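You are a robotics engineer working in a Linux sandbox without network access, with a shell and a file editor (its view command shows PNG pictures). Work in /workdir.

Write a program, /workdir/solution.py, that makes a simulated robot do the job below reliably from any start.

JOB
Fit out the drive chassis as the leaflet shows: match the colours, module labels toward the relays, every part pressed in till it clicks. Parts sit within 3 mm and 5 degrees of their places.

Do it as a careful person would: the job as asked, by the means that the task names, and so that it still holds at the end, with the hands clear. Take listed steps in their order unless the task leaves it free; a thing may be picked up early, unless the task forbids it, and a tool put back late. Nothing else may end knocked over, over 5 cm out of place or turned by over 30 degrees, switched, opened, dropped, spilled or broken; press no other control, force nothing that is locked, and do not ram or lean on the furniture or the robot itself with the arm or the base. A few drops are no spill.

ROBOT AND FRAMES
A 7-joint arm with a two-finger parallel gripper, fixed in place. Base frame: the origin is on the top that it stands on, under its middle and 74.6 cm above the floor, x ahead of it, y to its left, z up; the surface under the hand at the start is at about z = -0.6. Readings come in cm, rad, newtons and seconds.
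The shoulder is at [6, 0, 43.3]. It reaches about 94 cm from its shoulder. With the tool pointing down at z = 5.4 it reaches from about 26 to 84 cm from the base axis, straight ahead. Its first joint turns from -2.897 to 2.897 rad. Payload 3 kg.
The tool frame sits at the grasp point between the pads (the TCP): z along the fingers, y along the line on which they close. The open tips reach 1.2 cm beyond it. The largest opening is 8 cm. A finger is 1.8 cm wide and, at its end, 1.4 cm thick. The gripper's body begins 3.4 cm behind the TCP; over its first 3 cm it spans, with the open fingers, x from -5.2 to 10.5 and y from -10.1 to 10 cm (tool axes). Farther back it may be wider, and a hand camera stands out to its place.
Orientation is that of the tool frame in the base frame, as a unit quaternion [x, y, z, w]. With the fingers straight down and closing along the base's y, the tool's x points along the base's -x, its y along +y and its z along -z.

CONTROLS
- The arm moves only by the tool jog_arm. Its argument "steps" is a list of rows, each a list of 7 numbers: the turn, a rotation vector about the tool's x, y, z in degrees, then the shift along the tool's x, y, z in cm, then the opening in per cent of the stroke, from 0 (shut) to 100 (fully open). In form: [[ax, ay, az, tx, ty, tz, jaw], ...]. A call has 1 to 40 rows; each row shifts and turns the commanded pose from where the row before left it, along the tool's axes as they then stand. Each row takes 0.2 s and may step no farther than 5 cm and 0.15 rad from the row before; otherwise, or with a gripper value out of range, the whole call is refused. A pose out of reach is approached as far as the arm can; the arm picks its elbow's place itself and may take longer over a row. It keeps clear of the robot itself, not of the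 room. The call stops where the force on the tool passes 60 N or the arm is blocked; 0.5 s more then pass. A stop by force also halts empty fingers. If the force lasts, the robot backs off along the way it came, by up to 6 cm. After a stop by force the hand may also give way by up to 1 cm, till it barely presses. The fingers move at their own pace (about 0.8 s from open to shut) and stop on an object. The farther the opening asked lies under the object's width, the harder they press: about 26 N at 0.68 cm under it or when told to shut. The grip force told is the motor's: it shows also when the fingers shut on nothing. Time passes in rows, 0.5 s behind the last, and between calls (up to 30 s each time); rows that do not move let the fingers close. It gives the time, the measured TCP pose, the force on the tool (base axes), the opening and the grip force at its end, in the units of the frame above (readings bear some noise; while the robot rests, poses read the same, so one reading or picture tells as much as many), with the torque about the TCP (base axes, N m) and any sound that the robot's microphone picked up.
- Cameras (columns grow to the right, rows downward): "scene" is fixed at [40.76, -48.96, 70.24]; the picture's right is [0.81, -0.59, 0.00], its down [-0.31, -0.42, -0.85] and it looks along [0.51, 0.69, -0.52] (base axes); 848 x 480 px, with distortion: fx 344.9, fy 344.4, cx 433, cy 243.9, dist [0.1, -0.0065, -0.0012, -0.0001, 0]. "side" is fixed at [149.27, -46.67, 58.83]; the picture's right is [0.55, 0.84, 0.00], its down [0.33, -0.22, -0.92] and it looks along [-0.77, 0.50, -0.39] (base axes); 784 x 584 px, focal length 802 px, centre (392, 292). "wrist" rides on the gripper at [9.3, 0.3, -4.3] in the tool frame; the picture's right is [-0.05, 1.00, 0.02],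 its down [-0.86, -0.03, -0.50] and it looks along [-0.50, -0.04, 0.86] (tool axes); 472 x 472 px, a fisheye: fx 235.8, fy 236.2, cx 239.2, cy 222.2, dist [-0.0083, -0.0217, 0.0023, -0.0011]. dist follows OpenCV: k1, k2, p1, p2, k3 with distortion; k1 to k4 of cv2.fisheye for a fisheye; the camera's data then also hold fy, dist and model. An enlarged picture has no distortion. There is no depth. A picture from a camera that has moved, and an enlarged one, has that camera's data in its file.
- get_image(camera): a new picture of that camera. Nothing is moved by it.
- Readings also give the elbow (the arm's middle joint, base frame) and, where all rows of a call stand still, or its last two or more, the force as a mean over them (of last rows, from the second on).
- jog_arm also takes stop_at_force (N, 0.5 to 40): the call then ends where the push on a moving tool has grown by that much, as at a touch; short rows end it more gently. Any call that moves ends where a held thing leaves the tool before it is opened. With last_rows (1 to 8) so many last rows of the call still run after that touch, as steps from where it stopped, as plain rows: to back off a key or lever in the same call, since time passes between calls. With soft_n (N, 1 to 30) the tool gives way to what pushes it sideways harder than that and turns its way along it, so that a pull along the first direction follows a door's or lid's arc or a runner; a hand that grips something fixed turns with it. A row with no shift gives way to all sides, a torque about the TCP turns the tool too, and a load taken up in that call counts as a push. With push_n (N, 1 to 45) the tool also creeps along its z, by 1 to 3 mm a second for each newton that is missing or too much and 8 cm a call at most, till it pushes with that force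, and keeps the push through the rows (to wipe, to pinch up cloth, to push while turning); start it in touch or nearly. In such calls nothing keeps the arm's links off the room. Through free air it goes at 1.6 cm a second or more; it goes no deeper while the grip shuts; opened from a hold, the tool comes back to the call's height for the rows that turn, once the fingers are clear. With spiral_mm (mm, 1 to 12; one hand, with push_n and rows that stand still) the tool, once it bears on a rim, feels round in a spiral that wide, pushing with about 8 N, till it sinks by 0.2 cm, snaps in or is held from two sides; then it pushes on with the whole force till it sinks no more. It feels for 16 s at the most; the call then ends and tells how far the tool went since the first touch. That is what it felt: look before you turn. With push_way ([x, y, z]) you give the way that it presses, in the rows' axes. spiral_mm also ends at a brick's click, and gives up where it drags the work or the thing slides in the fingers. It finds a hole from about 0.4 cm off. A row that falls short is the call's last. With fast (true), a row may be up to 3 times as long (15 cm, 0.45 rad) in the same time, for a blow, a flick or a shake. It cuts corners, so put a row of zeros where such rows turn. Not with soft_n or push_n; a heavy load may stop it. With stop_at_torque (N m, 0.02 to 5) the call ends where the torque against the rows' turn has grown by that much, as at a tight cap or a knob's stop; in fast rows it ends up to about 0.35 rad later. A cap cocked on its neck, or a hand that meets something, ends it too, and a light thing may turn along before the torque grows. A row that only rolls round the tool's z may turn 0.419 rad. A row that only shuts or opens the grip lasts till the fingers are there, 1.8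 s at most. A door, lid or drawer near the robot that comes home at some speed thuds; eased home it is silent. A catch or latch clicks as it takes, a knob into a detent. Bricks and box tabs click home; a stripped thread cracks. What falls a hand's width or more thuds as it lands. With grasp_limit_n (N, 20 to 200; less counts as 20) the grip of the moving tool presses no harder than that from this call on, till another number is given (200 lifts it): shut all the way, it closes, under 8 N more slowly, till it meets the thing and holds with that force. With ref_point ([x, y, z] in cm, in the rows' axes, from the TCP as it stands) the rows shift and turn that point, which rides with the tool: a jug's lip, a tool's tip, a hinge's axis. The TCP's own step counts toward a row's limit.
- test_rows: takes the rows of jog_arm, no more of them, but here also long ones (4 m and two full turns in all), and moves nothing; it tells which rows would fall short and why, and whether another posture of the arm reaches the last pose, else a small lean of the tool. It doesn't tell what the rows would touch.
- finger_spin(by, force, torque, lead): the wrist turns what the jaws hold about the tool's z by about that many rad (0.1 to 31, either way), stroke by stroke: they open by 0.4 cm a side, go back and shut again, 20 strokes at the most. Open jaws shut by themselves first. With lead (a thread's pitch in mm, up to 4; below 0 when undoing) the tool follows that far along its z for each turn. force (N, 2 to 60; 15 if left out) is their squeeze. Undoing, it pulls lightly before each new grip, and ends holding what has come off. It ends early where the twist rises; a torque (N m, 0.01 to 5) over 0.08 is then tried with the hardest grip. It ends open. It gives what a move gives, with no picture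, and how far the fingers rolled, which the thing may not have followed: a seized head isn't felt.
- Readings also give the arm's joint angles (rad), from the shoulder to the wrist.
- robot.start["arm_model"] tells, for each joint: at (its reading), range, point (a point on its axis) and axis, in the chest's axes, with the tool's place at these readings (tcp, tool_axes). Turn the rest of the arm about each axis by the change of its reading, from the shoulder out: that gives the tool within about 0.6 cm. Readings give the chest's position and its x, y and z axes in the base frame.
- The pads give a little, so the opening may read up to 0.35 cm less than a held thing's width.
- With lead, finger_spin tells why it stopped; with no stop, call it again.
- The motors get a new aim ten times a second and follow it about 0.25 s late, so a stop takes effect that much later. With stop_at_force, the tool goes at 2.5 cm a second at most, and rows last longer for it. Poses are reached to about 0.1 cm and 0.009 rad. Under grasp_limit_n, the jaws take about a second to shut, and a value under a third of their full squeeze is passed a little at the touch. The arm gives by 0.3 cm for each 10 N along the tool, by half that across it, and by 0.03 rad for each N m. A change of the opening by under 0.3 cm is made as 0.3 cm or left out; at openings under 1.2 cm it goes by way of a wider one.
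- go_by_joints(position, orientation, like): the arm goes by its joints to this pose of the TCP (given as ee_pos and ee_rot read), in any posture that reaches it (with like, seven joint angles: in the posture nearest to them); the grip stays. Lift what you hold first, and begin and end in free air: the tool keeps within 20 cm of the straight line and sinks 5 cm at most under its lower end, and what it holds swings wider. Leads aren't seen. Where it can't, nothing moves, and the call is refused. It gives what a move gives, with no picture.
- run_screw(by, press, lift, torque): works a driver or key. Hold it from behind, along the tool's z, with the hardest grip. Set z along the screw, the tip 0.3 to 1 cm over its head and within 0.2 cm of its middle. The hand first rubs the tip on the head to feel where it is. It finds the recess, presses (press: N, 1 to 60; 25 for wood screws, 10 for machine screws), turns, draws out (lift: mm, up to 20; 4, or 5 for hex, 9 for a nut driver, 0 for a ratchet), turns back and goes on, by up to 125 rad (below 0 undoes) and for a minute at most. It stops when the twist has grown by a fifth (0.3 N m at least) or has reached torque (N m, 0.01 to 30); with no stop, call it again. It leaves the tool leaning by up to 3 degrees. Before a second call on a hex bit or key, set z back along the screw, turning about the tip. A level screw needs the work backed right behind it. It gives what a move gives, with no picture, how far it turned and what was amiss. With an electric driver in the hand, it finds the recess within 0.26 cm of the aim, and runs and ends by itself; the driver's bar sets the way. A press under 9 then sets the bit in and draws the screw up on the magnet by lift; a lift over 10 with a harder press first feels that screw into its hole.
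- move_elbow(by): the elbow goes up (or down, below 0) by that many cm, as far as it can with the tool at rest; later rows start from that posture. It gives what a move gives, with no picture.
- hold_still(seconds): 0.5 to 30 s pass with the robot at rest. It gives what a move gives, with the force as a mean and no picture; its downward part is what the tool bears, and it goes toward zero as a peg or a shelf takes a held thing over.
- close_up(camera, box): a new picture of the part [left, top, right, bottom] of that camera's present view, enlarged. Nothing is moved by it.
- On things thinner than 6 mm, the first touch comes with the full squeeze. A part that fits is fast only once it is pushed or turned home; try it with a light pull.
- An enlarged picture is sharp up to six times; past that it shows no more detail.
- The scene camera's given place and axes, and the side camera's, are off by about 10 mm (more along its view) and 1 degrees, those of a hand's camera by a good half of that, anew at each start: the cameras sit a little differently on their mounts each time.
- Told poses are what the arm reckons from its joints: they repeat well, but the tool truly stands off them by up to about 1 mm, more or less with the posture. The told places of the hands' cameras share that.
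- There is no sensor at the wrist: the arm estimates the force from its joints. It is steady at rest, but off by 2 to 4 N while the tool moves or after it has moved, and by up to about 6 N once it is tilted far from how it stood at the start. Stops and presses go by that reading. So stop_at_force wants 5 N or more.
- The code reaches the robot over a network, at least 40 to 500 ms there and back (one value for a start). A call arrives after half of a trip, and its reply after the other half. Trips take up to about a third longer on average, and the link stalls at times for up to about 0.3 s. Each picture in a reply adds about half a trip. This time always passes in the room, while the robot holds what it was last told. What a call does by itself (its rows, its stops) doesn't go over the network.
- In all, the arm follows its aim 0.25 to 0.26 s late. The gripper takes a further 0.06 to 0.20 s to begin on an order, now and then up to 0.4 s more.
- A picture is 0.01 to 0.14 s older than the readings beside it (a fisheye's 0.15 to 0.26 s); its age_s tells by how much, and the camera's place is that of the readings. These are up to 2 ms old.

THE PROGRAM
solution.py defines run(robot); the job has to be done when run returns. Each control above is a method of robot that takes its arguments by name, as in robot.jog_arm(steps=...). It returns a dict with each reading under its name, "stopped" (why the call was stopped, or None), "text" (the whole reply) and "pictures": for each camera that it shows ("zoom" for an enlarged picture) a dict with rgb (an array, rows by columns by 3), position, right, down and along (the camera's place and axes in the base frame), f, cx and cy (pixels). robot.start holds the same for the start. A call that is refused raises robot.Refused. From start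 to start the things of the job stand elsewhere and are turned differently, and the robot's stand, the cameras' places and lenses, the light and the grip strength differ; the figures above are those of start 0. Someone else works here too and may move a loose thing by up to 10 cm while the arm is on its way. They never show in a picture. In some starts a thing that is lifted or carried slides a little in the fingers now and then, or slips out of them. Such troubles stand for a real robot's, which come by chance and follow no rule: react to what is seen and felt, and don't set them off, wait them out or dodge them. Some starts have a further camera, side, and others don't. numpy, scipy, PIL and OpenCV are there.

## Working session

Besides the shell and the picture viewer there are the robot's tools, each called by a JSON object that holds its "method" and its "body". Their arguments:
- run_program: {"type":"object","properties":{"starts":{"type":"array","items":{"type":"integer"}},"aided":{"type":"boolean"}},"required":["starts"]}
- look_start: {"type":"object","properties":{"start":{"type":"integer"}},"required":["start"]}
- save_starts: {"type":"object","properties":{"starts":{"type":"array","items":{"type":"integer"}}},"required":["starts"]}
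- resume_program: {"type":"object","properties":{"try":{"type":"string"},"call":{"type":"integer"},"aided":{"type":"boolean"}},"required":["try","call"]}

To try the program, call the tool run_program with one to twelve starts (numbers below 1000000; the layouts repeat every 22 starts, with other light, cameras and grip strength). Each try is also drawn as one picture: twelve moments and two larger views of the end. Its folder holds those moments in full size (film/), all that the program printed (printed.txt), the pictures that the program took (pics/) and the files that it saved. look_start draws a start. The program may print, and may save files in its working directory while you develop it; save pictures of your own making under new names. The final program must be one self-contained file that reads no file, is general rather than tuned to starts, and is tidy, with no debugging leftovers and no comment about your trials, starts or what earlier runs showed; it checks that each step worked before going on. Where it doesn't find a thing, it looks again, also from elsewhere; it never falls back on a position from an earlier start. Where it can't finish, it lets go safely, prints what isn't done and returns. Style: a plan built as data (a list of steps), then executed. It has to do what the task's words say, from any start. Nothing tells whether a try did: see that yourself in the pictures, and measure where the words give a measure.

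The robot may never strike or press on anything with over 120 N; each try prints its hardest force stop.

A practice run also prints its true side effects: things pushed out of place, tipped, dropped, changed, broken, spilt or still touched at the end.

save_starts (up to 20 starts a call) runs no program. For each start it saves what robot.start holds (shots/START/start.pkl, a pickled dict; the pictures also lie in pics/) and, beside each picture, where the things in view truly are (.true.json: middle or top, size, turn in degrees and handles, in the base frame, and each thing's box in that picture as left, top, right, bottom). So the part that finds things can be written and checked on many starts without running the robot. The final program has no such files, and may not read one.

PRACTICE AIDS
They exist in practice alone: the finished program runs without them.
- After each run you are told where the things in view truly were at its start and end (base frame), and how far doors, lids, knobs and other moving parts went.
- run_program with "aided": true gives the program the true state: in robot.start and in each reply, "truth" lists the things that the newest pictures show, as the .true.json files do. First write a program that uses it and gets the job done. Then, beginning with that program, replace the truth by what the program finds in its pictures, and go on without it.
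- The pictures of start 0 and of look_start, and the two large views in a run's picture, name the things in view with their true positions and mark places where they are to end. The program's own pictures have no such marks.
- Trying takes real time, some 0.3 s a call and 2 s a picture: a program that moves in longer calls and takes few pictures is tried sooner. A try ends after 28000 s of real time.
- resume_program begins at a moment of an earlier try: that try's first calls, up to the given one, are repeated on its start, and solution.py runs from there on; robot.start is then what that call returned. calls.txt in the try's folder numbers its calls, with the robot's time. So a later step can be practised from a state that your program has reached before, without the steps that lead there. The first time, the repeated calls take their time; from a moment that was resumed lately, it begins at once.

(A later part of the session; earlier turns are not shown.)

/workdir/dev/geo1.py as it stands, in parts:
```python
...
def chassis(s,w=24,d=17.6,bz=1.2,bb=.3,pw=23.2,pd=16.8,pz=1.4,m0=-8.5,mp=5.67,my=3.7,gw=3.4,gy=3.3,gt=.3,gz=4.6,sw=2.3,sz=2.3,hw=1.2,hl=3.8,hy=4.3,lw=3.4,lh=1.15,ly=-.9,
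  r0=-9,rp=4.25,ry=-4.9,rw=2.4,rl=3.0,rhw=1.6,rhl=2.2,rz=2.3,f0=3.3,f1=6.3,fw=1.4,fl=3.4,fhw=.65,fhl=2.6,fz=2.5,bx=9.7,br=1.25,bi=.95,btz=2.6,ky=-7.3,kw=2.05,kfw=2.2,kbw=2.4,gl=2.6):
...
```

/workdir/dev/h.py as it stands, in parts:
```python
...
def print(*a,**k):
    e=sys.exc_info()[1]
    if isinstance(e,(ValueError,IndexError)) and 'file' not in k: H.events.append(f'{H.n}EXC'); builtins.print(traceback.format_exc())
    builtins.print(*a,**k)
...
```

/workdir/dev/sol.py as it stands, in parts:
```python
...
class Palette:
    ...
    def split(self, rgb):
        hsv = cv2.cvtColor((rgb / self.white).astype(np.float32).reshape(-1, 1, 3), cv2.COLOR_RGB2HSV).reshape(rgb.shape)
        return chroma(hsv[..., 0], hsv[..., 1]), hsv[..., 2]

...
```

```bash
cd /workdir/dev; cat > a23.py <<'E'
import re,sys,glob,numpy as np
for r in sorted(sum((glob.glob(f'/workdir/runs/{p}_start*') for p in sys.argv[1:]),[])):
    first={}; last={}; when={}
    for l in open(r+'/log.txt'):
        m=re.match(r'\[(\d+)\] +truth (.*?chassis.*?) \((.*?)\) (\S+) (\S+)',l)
        if not m: continue
        p=np.r_[np.array(m[3].split(','),float)[:2],float(m[4])]; first.setdefault(m[2],p); last[m[2]]=p
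        if np.linalg.norm((p-first[m[2]])*(1,1,.4))>.8: when.setdefault(m[2],m[1])
    for k in when:
        d=last[k]-first[k]; print(r[-12:],'L%d'%(int(r[-3:])%22),k,when[k],np.hypot(*d[:2]).round(1),d[2])
E
python3 a23.py 017 018 022 024; W=140 ./lg 024_start217 200 520 " \. |truth|sight|measure|refit ch" | head -40
```

```text
022_start180 L4 chassis module board 205 0.8 1.0
024_start206 L8 drive chassis 873 0.1 -3.0
024_start217 L19 chassis module board 301 5.3 -12.0
[202] INSPECT white plug [24. 15.5 0.76] 0.9 [24.08 15.14 0.48] up[ 1. -0. 0.]
[202] DRAG relay K3 5.4 None
[202] PLAN relay K3 z+2/+0 o1.6 w4.05>lie:16 tcp[ 0.8 -0. -0.01] to[30. 47.5 0.72] 414
[223] let go at [30.04 47.44 0.71] up[ 1. 0. -0.01] in holder [ 0.91 -24.05 -2.7 ] click False
[225] DRAG white module 16.0 None
[225] PLAN white module NONE 454
[225] DRAG white module 16.0 None
[225] DRAG white module inf ('[79.02 41.64 8.12] up[-0.64 0. -0.77]', array([-4.5 , -7.79, 0. ]))
[256] refit module tray 0.98 d[-0.02 -0. 0.03] r[-0. 0. 0.1]
[262] INSPECT white module [78.57 40.13 2.13] 0.92 [80.23 41.07 1.95] up[-0.95 -0.31 0.05]
[262] DRAG white module 16.0 None
[262] PLAN white module NONE 506
[262] DRAG white module 16.0 ('[79.33 40.67 5.03] up[ 0.33 -0.21 -0.92]', array([-8.86, -1.56, 0. ]))
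[262] PLAN orange module y-14/-15 o1.6 w6.21>stand:7 tcp[0.36 0. 1.09] to[39. 41.5 2.67] 512
[287] let go at [39.02 41.46 2.72] up[-0. 0. 1.] in holder [ 2.41 -21.36 -1.65] click False
[289] DRAG white module 16.0 ('[79.33 40.67 5.03] up[ 0.33 -0.21 -0.92]', array([-8.86, -1.56, 0. ]))
[320] SETBACK the module tray isn't where it was
[370] INSPECT white module [72.51 39.77 2.01] 0.94 [71.47 39.75 2.12] up[-0.91 -0.42 -0.01]
[370] DRAG white module 5.4 None
[370] PLAN white module z+12/+37 o1.6 w6.01>lie:18 tcp[-0.8 -0.18 0. ] to[ 45. -32. 0.93] 667
[394] let go at [ 45.04 -32.01 0.92] up[-1. 0. -0.] in holder [64.46 29.46 -3.5 ] click False
[396] PLAN white module y+45/-45 o1.6 w6.21>stand:6 tcp[-0.78 0. 1.81] to[ 45. -32. 2.67] 726
[423] let go at [ 45.06 -32.02 2.65] up[0. 0. 1.] in holder [64.46 29.48 -1.72] click False
[425] PLAN white module x+0/+0 o1.6 w2.52>seat:1 tcp[0. 0.8 0.3] to[60.2 35.05 4.32] 776
[453] push True True peak 12.2 left 0.04
[454] let go at [60.26 35.06 4.39] up[0. 0. 1.] in holder [-0. 0.06 0.04] click True
[457] CHECK white module True 0.94
[457] PLAN orange module x+0/+0 o1.6 w2.52>seat:1 tcp[0. 0.8 1.9] to[56.93 30.77 4.35] 826
[482] push True True peak 11.5 left 0.05
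[483] let go at [56.93 30.72 4.39] up[ 0. -0. 1.] in holder [0.02 0.05 0.06] click True
[486] CHECK orange module True 0.98
[486] PLAN yellow module y-30/+60 o1.6 w6.21>stand:8 tcp[0.82 0. 2.54] to[40.5 44.5 2.67] 883
[493] SETBACK it doesn't lie where it did
yellow module: it doesn't lie where it did
[507] refit module tray 0.93 d[-0.03 0.01 -0.01] r[-0. 0. -0.1]
[513] INSPECT yellow module [48.6 52.34 0.92] 0.97 [44.78 55.25 0.93] up[ 1. -0.01 0. ]
[513] PLAN yellow module y+44/-45 o1.6 w6.21>stand:8 tcp[0.78 0. 1.81] to[40.5 44.5 2.67] 914
```

```bash
cd /workdir/dev; f(){ W=260 ./lg $1 $2 $3 "$4" | sed 's/the force on the tool passed its limit//; s/(the readings.*//' | cut -c1-130; echo; }; f 024_start197 180 201 "go_|hol|truth (dri|cha|whi|ora|yel|tea|plu|clo)"; f 024_start198 294 298 "truth"; f 024_start210 1508 1520 "truth (dri|cha|whi|ora|yel|tea|plu)"; f 024_start224 1049 1056 "truth"; f 024_start213 1140 1156 "truth"
```

```text
[180] INSPECT relay K3 [53.5 44.5 2.73] 0.97 [54.06 44.84 2.83] up[-0. 0.01 1. ]
[186] INSPECT white plug [61. 61.5 0.83] 0.91 [61.87 61.92 0.46] up[ 1. 0.03 -0.04]
[186] DRAG red fuse 16.0 None
[186] PLAN red fuse NONE 344
[186] DRAG red fuse 16.0 None
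[186] DRAG red fuse 16.0 None
[186] DRAG red fuse 16.0 None
[186] DRAG red fuse 16.0 None
[186] DRAG red fuse inf ('[38.39 41.74 2.15] up[-0.33 -0.21 -0.92]', array([ 0.78, -4.43, 0. ]))
[187] . jog 1 [54.99 56.06 13.12] F [-0. -0. -1.] w 0.0 0 
[191] sight 0.86 d[-0.04 -0.01 0.07] r[-0. -0. -0.2]
[192] . jog 16 12 [38.37 41.69 3.96] F [-0. -2. 1.] w 0.0 0 
[193] sight 0.82 d[ 0.06 -0.01 0.12] r[-0. -0. 0.1]
[194] . jog 1 [38.44 41.64 3.79] F [-0. -2. 1.] w 0.0 0 
[195] . jog 19 7 [38.44 41.71 2.39] F [ 0. -2. 2.] w 0.0 0 stopped in row 15: touch
[196] . jog 1 18.0 [38.44 41.71 2.37] F [-2. -4. 9.] w 0.0 0 
[197] truth red flat fuse (39.1, 40.4, 0.2) 94.0 85
[197] . jog 3 18.0 [38.67 40.99 2.41] F [-2. 2. 7.] w 0.0 0 
[198] truth red flat fuse (39.0, 39.9, 0.2) 94.0 85
[198] . jog 3 18.0 [38.75 40.31 2.42] F [ 0. -2. 2.] w 0.0 0 stopped in row 3:  at 60 N 
[199] . jog 6 [38.78 40.28 4.42] F [ 0. -2. -0.] w 0.0 0 
[200] . jog 6 [38.7 40.25 11.42] F [ 0. -3. -0.] w 0.0 0 

[294] sight 0.97 d[ 0. -0. 0.01] r[-0. 0. 0.]
[295] . jog 1 [30.86 6.74 4.92] F [-0. 0. 1.] w 0.05 0 
[296] . jog 19 7 [30.84 6.74 3.33] F [-1. 1. -0.] w 0.05 0 stopped in row 17:  at 60 N 
[297] . jog 1 18.0 [30.86 6.75 3.34] F [0. 1. 0.] w 0.05 0 stopped in row 1: touch
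[298] . jog 6 [30.85 6.74 5.26] F [ 2. -0. -0.] w 0.05 0 

[1508] . jog 1 [39.34 54.14 4.24] F [ 0. -1. 26.] w 1.59 23 
[1509] . jog 1 [39.34 54.14 4.24] F [-1. -2. 30.] w 1.59 22 
[1510] truth clock battery (39.3, 53.9, 3.3) 64.0 7
[1510] . jog 1 [39.33 54.14 4.21] F [-0. -3. 32.] w 1.59 23 
[1511] truth clock battery (39.3, 53.9, 3.2) 64.0 6
[1511] . jog 1 [39.33 54.14 4.2 ] F [-0. -0. 34.] w 1.59 23 
[1512] truth clock battery (39.3, 53.9, 3.2) 64.0 7
[1512] . jog 1 [39.34 54.14 4.17] F [-1. -1. 36.] w 1.59 22 
[1513] . jog 1 [39.34 54.14 4.16] F [-0. 0. 37.] w 1.59 23 
[1514] truth clock battery (39.3, 53.9, 3.2) 63.0 7
[1514] . jog 1 [39.34 54.14 4.15] F [-1. -2. 42.] w 1.59 23 
[1515] . jog 1 [39.34 54.14 4.15] F [-0. -1. 43.] w 1.59 22 
[1516] truth clock battery (39.3, 53.8, 3.0) 62.0 3
[1516] . jog 1 [39.34 54.04 3.73] F [ 1. -0. 1.] w 1.62 23 heard: snap stopped in row 1:  at 104 N 
[1517] . jog 1 [39.34 54.04 3.73] F [-1. -4. 8.] w 1.62 24 
[1518] . jog 1 [39.34 54.04 3.73] F [-1. -2. 11.] w 1.62 23 
[1519] . jog 1 [39.34 54.04 3.73] F [-0. -3. 6.] w 1.62 23 
[1519] push True True peak 43.3 left -0.64
[1520] . jog 1 [39.34 54.04 3.72] F [ 1. -0. 0.] w 2.81 0 
[1520] let go at [39.31 53.96 2.16] up[0.01 0.02 1. ] in holder [ 0.22 -0.15 -0.66] click True

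[1049] . jog 1 [45.49 25.66 8.44] F [ 1. -1. 24.] w 1.53 21 
[1050] . jog 1 [45.52 25.65 8.26] F [-1. 0. 23.] w 1.53 21 
[1051] . jog 1 [45.52 25.65 8.25] F [-3. -2. 27.] w 1.53 21 
[1052] . jog 1 [45.51 25.66 8.24] F [-2. -2. 31.] w 1.53 21 
[1053] . jog 1 [45.46 25.64 7.92] F [ 0. -0. 5.] w 1.53 21 stopped in row 1:  at 66 N 
[1053] push True False peak 30.6 left -0.61
[1054] . jog 1 [45.46 25.63 7.83] F [1. 0. 5.] w 2.73 0 
[1054] let go at [45.33 25.66 6.6 ] up[0. 0. 1.] in holder [ 0.01 -0.04 -0.64] click False
[1055] . jog 5 [45.46 25.61 9.87] F [ 2. -1. 3.] w 2.73 0 
[1056] . jog 3 [45.46 25.63 12.91] F [ 0. -1. 3.] w 2.73 0 

[1140] sight 0.93 d[-0.01 0.01 0. ] r[0. 0. 0.]
[1141] . jog 1 [50.83 18.63 8.18] F [ 2. -2. 1.] w 0.0 4 
[1142] . jog 19 7 [50.89 18.69 6.73] F [ 1. -2. 0.] w 0.0 4 stopped in row 16: touch
[1143] . jog 1 [50.89 18.7 6.73] F [ 0. -3. 7.] w 0.0 4 
[1144] . jog 1 [50.93 18.71 6.71] F [ 0. -2. 11.] w 0.0 4 
[1145] . jog 1 [50.97 18.7 6.69] F [-0. -0. 15.] w 0.0 4 
[1146] . jog 1 [51.08 18.75 6.63] F [ 1. -4. 20.] w 0.0 4 
[1147] . jog 1 [51.1 18.75 6.61] F [ 0. -1. 21.] w 0.0 4 
[1148] . jog 1 [51.04 18.74 6.58] F [ 0. -4. 25.] w 0.0 5 
[1149] . jog 1 [51.04 18.73 6.59] F [-0. -4. 29.] w 0.0 4 
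[1150] . jog 1 [51.05 18.73 6.57] F [-1. -0. 31.] w 0.0 4 
[1151] . jog 1 [51.04 18.73 6.56] F [-0. -4. 34.] w 0.0 5 
[1152] . jog 1 [50.82 18.61 6.11] F [ 0. -1. 4.] w 0.0 1 heard: snap stopped in row 1:  at 61 N 
[1153] . jog 1 [50.82 18.62 6.11] F [-0. -2. 6.] w 0.02 0 
[1154] . jog 1 [50.83 18.63 6.1 ] F [-0. -3. 13.] w 0.04 2 
[1155] . jog 1 [50.82 18.62 6.11] F [ 0. -2. 4.] w 0.02 1 
[1155] push True True peak 34.4 left -0.22
[1156] . jog 6 [50.83 18.62 7.98] F [ 1. -2. -1.] w 0.0 0 
```

```bash
cd /workdir/dev && wc -l src/*.py && cat src/85_handling.py src/90_job.py
```

```text
   244 src/10_geometry.py
   128 src/20_shapes.py
   149 src/30_view.py
   295 src/40_arm.py
   174 src/50_fixtures.py
   139 src/60_parts.py
   383 src/70_scene.py
   407 src/80_planning.py
   320 src/85_handling.py
   113 src/90_job.py
  2352 total
# ---------------------------------------------------------------- taking, putting and pressing

CRUISE = 8.5
GIVE = 0.02
HARDEST_PUSH = 48
PAD_FIRMNESS = 50
OFFSETS = [(0, 0, 0), (0, 0, 0), (0.16, 0, 0), (-0.16, 0, 0), (0, 0.16, 0), (0, -0.16, 0), (0, 0, 3), (0, 0, -3)]


class Handler:
    """Carries out the moves of one part, and checks each of them by sight and by touch."""

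    def __init__(self, bench, part):
        self.bench, self.arm, self.part = bench, bench.arm, part
        self.radius = np.linalg.norm(part.shape.high) + 1.2
        self.grip = None
        self.fresh_grip = False
        self.taken_at = None
        self.heading_for = None
        self.pressed = False
        self.shunned = []
        self.former_places = []

    @property
    def riders(self):
        return hand_boxes(max(self.arm.width, self.arm.opening)) + self.arm.load

    def above(self, tool):
        """The pose over this one at which the hand and its load are clear of the work."""
        bench, tools = self.bench, shifted(tool, np.outer(np.arange(0, 16, 0.5), Z))
        work = bench.things(self.part, bench.leaflet)[len(ROBOT_STAND.poses):] + slab(bench.table + CRUISE)
        return tools[np.argmax(room_for(self.riders, tools, work, 1.5).min(1))]

    def hover(self, goal):
        """Goes to above the goal, in a posture from which the arm can come straight down to it."""
        arm, bench, above = self.arm, self.bench, self.above(shifted(goal, 5 * Z))
        self.heading_for = goal
        posture, cost = arm.model.postures(goal[None], bench.obstacles(self.part), arm.joints, (above - goal)[2, 3])
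        posture, reached = arm.model.solve(above[None], posture[0], 3)
        obstacles = bench.things(self.part if self.grip else None) + slab(bench.table + CRUISE)
        if np.isinf(cost[0]) or not reached[0] or not arm.travel(above, obstacles, posture[0]):
            raise Setback("the arm can't get there")
        arm.settle()

    def rise(self):
        arm = self.arm
        arm.glide(shifted(arm.aim, 2 * Z), 0.4)
        arm.glide(self.above(shifted(arm.aim, 3 * Z)), 1.2)

    def draw_in(self):
        """Brings the part in from far out, where it would be lost if it fell."""
        arm, bench = self.arm, self.bench
        out = (arm.aim[:3, 3] - arm.model.shoulder) * (1, 1, 0)
        goal = shifted(arm.aim, (EASY_REACH + 7) * unit(out) - out)
        posture, reached = arm.model.solve(goal[None], arm.joints, 3)
        if np.linalg.norm(out) > EASY_REACH + 15 and reached[0]:
            arm.travel(goal, bench.things(self.part) + slab(bench.table + CRUISE - 2), posture[0])

    def touch_down(self, goal, beyond):
        """Comes down gently to the goal and a little beyond, till it touches. Gives the height left."""
        self.arm.jog(shifted(goal, -beyond * Z), 0.12, stop_at_force=7)
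        if self.grip and not self.arm.holding:
            raise Setback("it slipped out")
        return self.arm.tool[2, 3] - goal[2, 3]

    def sight(self, views):
        """Takes another picture of the part where it rests. Gives how far it is from where it was thought to be."""
        bench, part, expected = self.bench, self.part, self.part.T
        views.append(self.arm.close_view(expected[:3, 3], self.radius))
        T, score = bench.track(part, expected, views, LEVEL)
        if score < 0.55 or evidence(part.shape, T, views[-1:], bench.things(part)) < -5:
            raise Setback("it doesn't lie where it did")
        part.T = bench.right_way_round(part, T, views)
        distance, angle = gap(part.T, expected)
        upright_cell = part.kind == "battery" and part.T[2, 2] * expected[2, 2] > 0.9
        if distance > 0.6 or angle > 4 and not upright_cell:
            self.heading_for = None
            raise Setback("it has moved")
        return part.T[:3, 3] - expected[:3, 3]

    def approach(self, goal, height):
        """Comes to this height over a pose at the part, looking twice where the part is. Gives the corrected pose."""
        views = []
        self.hover(goal)
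        goal = shifted(goal, self.sight(views))
        self.arm.glide(shifted(goal, (height + 0.3) * Z), 0.5, stop_at_force=12)
        goal = shifted(goal, self.sight(views))
        self.arm.glide(shifted(goal, height * Z), 0.3)
        return goal

    def hold(self, T):
        """Notes that the part is in the hand, at this pose."""
        self.part.T = T
        self.grip = replace(self.grip, tools=inverse(T) @ self.arm.tool)
        self.arm.load = self.part.shape.solids.moved(inverse(self.grip.tools))

    def take(self, grip):
        arm, part, goal = self.arm, self.part, self.part.T @ grip.tools
        arm.grip(grip.openings)
        goal = self.approach(goal, part.boxes().reach(Z).max() + self.riders[:6].moved(goal).reach(-Z).max() + 0.2)
        arm.jog(goal, 0.25, stop_at_force=8)
        if gap(arm.tool, goal)[0] > 0.35:
            raise Setback("the fingers met something")
        arm.grip(0)
        narrowest = grip.widths - 0.5 if grip.areas else 0.3
        if not narrowest < arm.width < grip.widths + 0.15:
            arm.grip(grip.openings)
            raise Setback("the grip didn't take")
        self.grip, self.taken_at, self.fresh_grip, self.pressed = grip, goal, grip.areas > 0, False
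        T = nudged(part.T, np.r_[np.cross(part.T[:3, :3] @ nearest_face(grip.tools[:3, 1]), arm.tool[:3, 1]), 0 * Z])
        self.hold(shifted(T, -arm.tool[:3, 1] * (inverse(arm.tool) @ T @ grip.tools)[1, 3]))
        self.rise()
        self.draw_in()

    def measure(self):
        """Looks at how the part sits in the fingers. It counts as having slid only if that fits clearly better."""
        arm, bench, part = self.arm, self.bench, self.part
        if not arm.holding:
            raise Setback("it slipped out")
        expected = arm.tool @ inverse(self.grip.tools)
        views = [arm.close_view(expected[:3, 3], self.radius)]
        T, score = max((bench.fit_part(part, expected, views, REACHES[first:], hinged(0 * Z, PAD_FIRMNESS))
                        for first in (4, 3)), key=lambda fit: fit[1])
        if score < 0.86:
            slid = bench.track(part, expected, views, hinged(arm.tool[:3, 1], PAD_FIRMNESS))
            if slid[1] > score + 0.1:
                T, score = slid
        if score < 0.55:
            raise Setback("it can't be made out in the fingers")
        self.hold(T)

    def aim_for(self, move, views):
        """Looks at the part in the fingers and at the move's holder. Gives the tool's pose and opening at the end."""
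        arm, holder = self.arm, move.holder
        self.measure()
        if holder:
            views.append(arm.close_view(move.T[:3, 3], 5 if holder.kind == "module" else 9))
            views[-1].hand += arm.load.moved(arm.tool).grown(0.15)
            move.T = self.bench.refit(holder, views, self.part) @ move.T
        goal, obstacles = move.T @ self.grip.tools, self.bench.obstacles(self.part)
        for leeway in (0, 0.25):
            openings, costs = best_openings(goal[None], self.grip.widths[None], LEAVING, obstacles.grown(-leeway))
            if np.isfinite(costs[0]):
                return goal, openings[0]
        self.fresh_grip = False
        raise Setback("it has slid too far in the fingers")

    def ease_off(self, rest):
        """Takes a push back as far as the force over its value at rest allows, so that it never becomes a pull."""
        arm = self.arm
        slack = pose(arm.aim[:3, :3], arm.tool[:3, 3] - 0.12 * Z)
        for _ in range(3):
            left, allowed = (slack - arm.aim)[2, 3], 0.035 * (arm.force - rest)[2]
            if min(left, allowed) > 0.08:
                arm.jog(shifted(slack, min(allowed - left, 0) * Z), 0.4)
        arm.aim = slack

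    def push(self, goal, hardest):
        """Pushes straight down in short steps till the part has clicked and bears. Tells whether it got to the goal.

        The grip stays light while the part may snap forward, so that it can give; it tightens near the goal.
        """
        arm, rest = self.arm, self.arm.force
        rim = FOOT_LENGTH[self.part.kind] * self.bench.scale - 0.12
        for _ in range(34):
            force, height = arm.force - rest, arm.tool[2, 3] - goal[2, 3]
            if force[2] > min(hardest, 10 if arm.clicked else hardest if height < rim else 18) or height < -1.6:
                break
            step = GIVE * force * (1, 1, 0) - (0.25 if force[2] < 12 else 0.15) * Z
            stopped = arm.jog(shifted(arm.aim, step), grasp_limit_n=GRIP_FORCE + int(100 * np.clip(0.3 - height, 0, 1)))
            if stopped and not arm.clicked:
                break
        self.ease_off(rest)
        return arm.clicked or arm.tool[2, 3] - goal[2, 3] < 0.25

    def put(self, move):
        """Sets the part down, or presses it into its hole, and lets go of it."""
        arm, part, views = self.arm, self.part, []
        seating = move.holder is part.holder
        height = 3.0 if seating and part.kind == "module" else 1.7
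        self.hover(move.T @ self.grip.tools)
        goal, opening = self.aim_for(move, views)
        for across, along, yaw in OFFSETS:
            arm.glide(shifted(goal, (height + 0.7) * Z), 0.5, stop_at_force=15)
            goal, opening = self.aim_for(move, views)
            goal = nudged(goal, np.r_[yaw * DEG * Z, across * np.cross(goal[:3, 1], Z) + along * goal[:3, 1]])
            arm.glide(shifted(goal, height * Z), 0.2)
            goal = shifted(goal, (arm.aim[:3, 3] - arm.tool[:3, 3]) * (0.5, 0.5, 0))
            arm.glide(shifted(goal, (height - 0.3) * Z), 0.2)
            arm.clicked = False
            left = self.touch_down(goal, 0.6)
            if not seating and abs(left) < 0.35 or move.holder and self.push(goal, HARDEST_PUSH if seating else 6):
                return self.let_go(opening)
        raise Setback("it didn't come down where it should")

    def let_go(self, opening):
        self.part.T = self.arm.tool @ inverse(self.grip.tools)
        self.grip, self.arm.load = None, Boxes()
        self.arm.grip(opening)

    def touch(self, tool):
        """Brings the shut fingertips down on the part, at about this pose. Gives the pose at which they bear on it."""
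        self.arm.grip(0)
        if self.touch_down(self.approach(tool, 1.5), 0.7) < -0.5:
            raise Setback("it isn't under the fingers")
        return pose(self.arm.aim[:3, :3], self.arm.tool[:3, 3])

    def drag(self, tool, way):
        """Slides the part along this way for as long as the fingertips bear on it. Far out, the arm gives more."""
        arm, part, first = self.arm, self.part, self.touch(tool)
        origin, reach = part.T[:3, 3], np.linalg.norm((first[:3, 3] - arm.model.shoulder)[:2])
        depth = np.interp(reach, (EASY_REACH, 78), (0.3, 0.7 if part.kind == "module" else 0.4))
        self.former_places += [origin, origin + way]
        for step in np.linspace(0, way, int(np.linalg.norm(way)) + 2):
            sunk = first[2, 3] - arm.tool[2, 3]
            aim = shifted(first, step - (sunk + depth) * Z)
            if sunk > 0.8 * part.shape.high[0] or arm.jog(aim, 0.4, stop_at_force=9 + 30 * depth):
                break
        part.T = shifted(part.T, 0.9 * (arm.tool - first)[:3, 3])
        self.rise()
        self.bench.find(part, origin)

    def press(self):
        """Presses the part, which stands in the mouth of its seat, home with the fingertips."""
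        tools, costs = Planner(self.bench, self.part, self.shunned).touches()
        if np.isfinite(costs).any():
            first = self.touch(tools[costs.argmin()])
            self.arm.clicked = False
            self.push(shifted(first, -0.4 * Z), HARDEST_PUSH)
            self.rise()
        self.pressed = True
        self.check_seated()

    def check_seated(self):
        """Looks whether the part stays in its seat: from where the hand is, and in doubt from other places."""
        part, bench, clicked = self.part, self.bench, self.arm.clicked
        T, score = bench.track(part, part.T, [self.arm.close_view(part.T[:3, 3], self.radius)], LEVEL)
        if not (clicked and score > 0.6 and part.at_seat(T) and part.at_seat(part.T)):
            bench.look_over(bench.chassis)
            bench.find(part)
        part.seated = (clicked or self.pressed) and part.at_seat(part.T)

    def carry_out(self, move):
        if not self.grip:
            self.take(move.grip)
        self.put(move)
        self.part.T = move.T
        self.rise()
        if move.holder is self.part.holder:
            self.check_seated()

    def advance(self, seating):
        """Makes the part's next move. Tells whether there was one."""
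        part = self.part
        if part.T is None:
            self.bench.find(part)
        if seating and not self.grip and not self.pressed and part.at_seat(part.T, proud=0.6):
            self.press()
            return True
        planner = Planner(self.bench, part, self.shunned)
        grips = self.grip[None] if self.grip else planner.picks()
        awkwardness = 0 if self.grip else grips.costs.min(initial=NO_GRIP)
        if drag := awkwardness > AWKWARD and planner.drag(awkwardness, self.former_places):
            self.drag(*drag)
        elif move := planner.choose(grips, seating):
            self.carry_out(move)
        elif self.grip:
            raise Setback("there is nowhere to put it")
        return bool(drag or move)

    def work_loose(self):
        """Drags the part to any new place or, if that promises little, lifts it out askew. Tells whether it could."""
        planner = Planner(self.bench, self.part, self.shunned)
        drag = planner.drag(np.inf, self.former_places)
        stuck = not drag or len(self.former_places) > 6 or planner.rests_on(self.bench.chassis)
        if grip := stuck and planner.askew_pick():
            self.take(grip)
            self.set_aside()
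            self.bench.find(self.part)
        elif drag:
            self.drag(*drag)
        return bool(grip or drag)

    def set_aside(self):
        """Sets the part down close by, else where it was taken or, failing that, where the hand is."""
        arm = self.arm
        self.part.T = arm.tool @ inverse(self.grip.tools)
        refuge = Planner(self.bench, self.part, self.shunned).refuge(self.grip)
        goal = self.taken_at if refuge is None else refuge
        try:
            self.hover(goal)
            arm.jog(shifted(goal, 3 * Z), 0.5, stop_at_force=10)
        finally:
            arm.settle()
            if arm.holding:
                arm.jog(shifted(arm.aim, (goal - arm.aim)[2, 3] * Z), 0.2, stop_at_force=7)
            self.let_go(self.grip.openings)
        self.rise()

    def recover(self):
        """After a setback: takes the hand up, and goes on with the same grip once or else finds the part again."""
        arm, bench, part = self.arm, self.bench, self.part
        arm.settle()
        if self.grip and not arm.holding:
            self.let_go(0)
            part.T = shifted(part.T, (1 - bench.obstacles(part).first_hit(part.T[:3, 3], -Z[None]).clip(0, 40)) * Z)
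        elif self.heading_for is not None:
            self.shunned.append(self.heading_for)
        self.heading_for = None
        if gap(self.above(arm.aim), arm.aim)[0] > 0.1:
            self.rise()
        if self.grip and self.fresh_grip:
            self.fresh_grip = False
            return self.measure()
        if self.grip:
            self.set_aside()
            bench.resurvey(SURVEY)
        bench.find(part)


# ---------------------------------------------------------------- the job

MODULE_COLOURS, FUSE_COLOURS = ("white", "orange", "yellow", "teal"), ("red", "blue")
MOST_MOVES, MOST_SETBACKS = 24, 10
TROUBLES = (Setback, ValueError, IndexError)  # the last two come of measurements that are empty or degenerate


def kit(chassis, module_colours, fuse_colours):
    """The parts in the leaflet's order."""
    modules = [Thing(f"{colour} module", "module", colour, chassis, (x, MODULE_Y, 4.8))
               for colour, x in zip(module_colours, MODULE_X)]
    plugs = [Thing(f"{module.colour} plug", "plug", module.colour, module, PLUG_ON_MODULE) for module in modules]
    relays = [Thing(f"relay K{i}", "relay", "grey", chassis, (x, FRONT_Y, 3.78)) for i, x in enumerate(RELAY_X, 1)]
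    fuses = [Thing(f"{colour} fuse", "fuse", colour, chassis, (x, FRONT_Y, 3.28))
             for colour, x in zip(fuse_colours, FUSE_X)]
    parts = modules + plugs + relays + fuses + [Thing("battery", "battery", "purple", chassis, (BATTERY_X, FRONT_Y, 3.28))]
    for part in parts:
        part.shape = part_shape(chassis.shape.scale, part.kind)
    return parts


def spot(bench, part):
    if not bench.search(part, 5):
        bench.find(part)


def work_on(bench, part, done, seating=False, may_clear=True):
    """Moves the part on till done() holds, recovering from setbacks as long as there is hope."""
    handler, setbacks, upset = Handler(bench, part), 0, False
    for move in itertools.count():
        try:
            if upset:
                handler.recover()
                upset = False
            if not handler.grip and (done() or setbacks > MOST_SETBACKS or move > MOST_MOVES):
                return
            if not (handler.advance(seating) or may_clear and move_neighbour(bench, part) or handler.work_loose()):
                raise Setback("there is no way to take it")
        except TROUBLES as why:
            print(f"{part.name}: {why}")
            setbacks, upset = setbacks + (4 if part.T is None else 1), True
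            if setbacks > MOST_SETBACKS + 3:
                return


def move_neighbour(bench, part):
    """Moves aside a loose part that keeps the hand from this one. Tells whether there was one."""
    if blocker := Planner(bench, part).blocker():
        first = blocker.T
        work_on(bench, blocker, lambda: blocker.T is None or gap(blocker.T, first)[0] > 6, may_clear=False)
        return blocker.T is None or gap(blocker.T, first)[0] > 1
    return False


def clear_away(bench, part):
    work_on(bench, part, lambda: part.T is None or not Planner(bench, part).in_the_way())


def fit(bench, part):
    if part.holder.seated:
        work_on(bench, part, lambda: part.seated, seating=True)


def review(bench):
    """Looks over the chassis, and closely at any part that doesn't show in its seat."""
    views = bench.look_over(bench.chassis)
    for part in bench.parts:
        if part.seated:
            T, score = bench.fit_part(part, part.T, views, REACHES[2:5])
            if not (score > 0.6 and part.at_seat(T)):
                part.seated = bench.inspect(part, part.T[:3, 3]) and part.at_seat(part.T)


def withdraw(bench):
    """Opens the hand and takes it well above the work."""
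    arm = bench.arm
    arm.jog(shifted(arm.aim, 6 * Z))
    arm.grip(Arm.STROKE)
    if not any(bench.go_to_station(*station) for station in SURVEY):
        raise Setback("the hand couldn't be taken away")


def perform(step, *arguments):
    """Carries out a step of the plan, a second time if need be. Tells whether it went through."""
    for _ in range(2):
        try:
            step(*arguments)
            return True
        except TROUBLES as why:
            print(f"{step.__name__}: {why}")
    return False


def plan_for(parts):
    """The job's steps. Parts that are in already are passed over in the second round of fitting."""
    plainest_first = sorted(parts, key=lambda part: (part.colour not in TINTS, -part.shape.high.prod()))
    spotting = [(spot, part) for part in plainest_first]
    clearing = [(clear_away, part) for part in parts[1:]]
    fitting = [(fit, part) for part in parts]
    return [(Bench.map_bench,), *spotting, *clearing, *fitting, (review,), *fitting, (withdraw,)]


def run(robot):
    bench = Bench(Arm(robot))
    if not perform(Bench.find_fixtures, bench):
        print("Not done: no part is fitted.")
        return
    bench.parts = kit(bench.chassis, bench.read_labels(MODULE_LABELS, MODULE_COLOURS),
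                      bench.read_labels(FUSE_LABELS, FUSE_COLOURS))
    for step, *arguments in plan_for(bench.parts):
        perform(step, bench, *arguments)
    missing = [part.name for part in bench.parts if not part.seated]
    print("Not done: " + ", ".join(missing) if missing else "All parts are in.")
```

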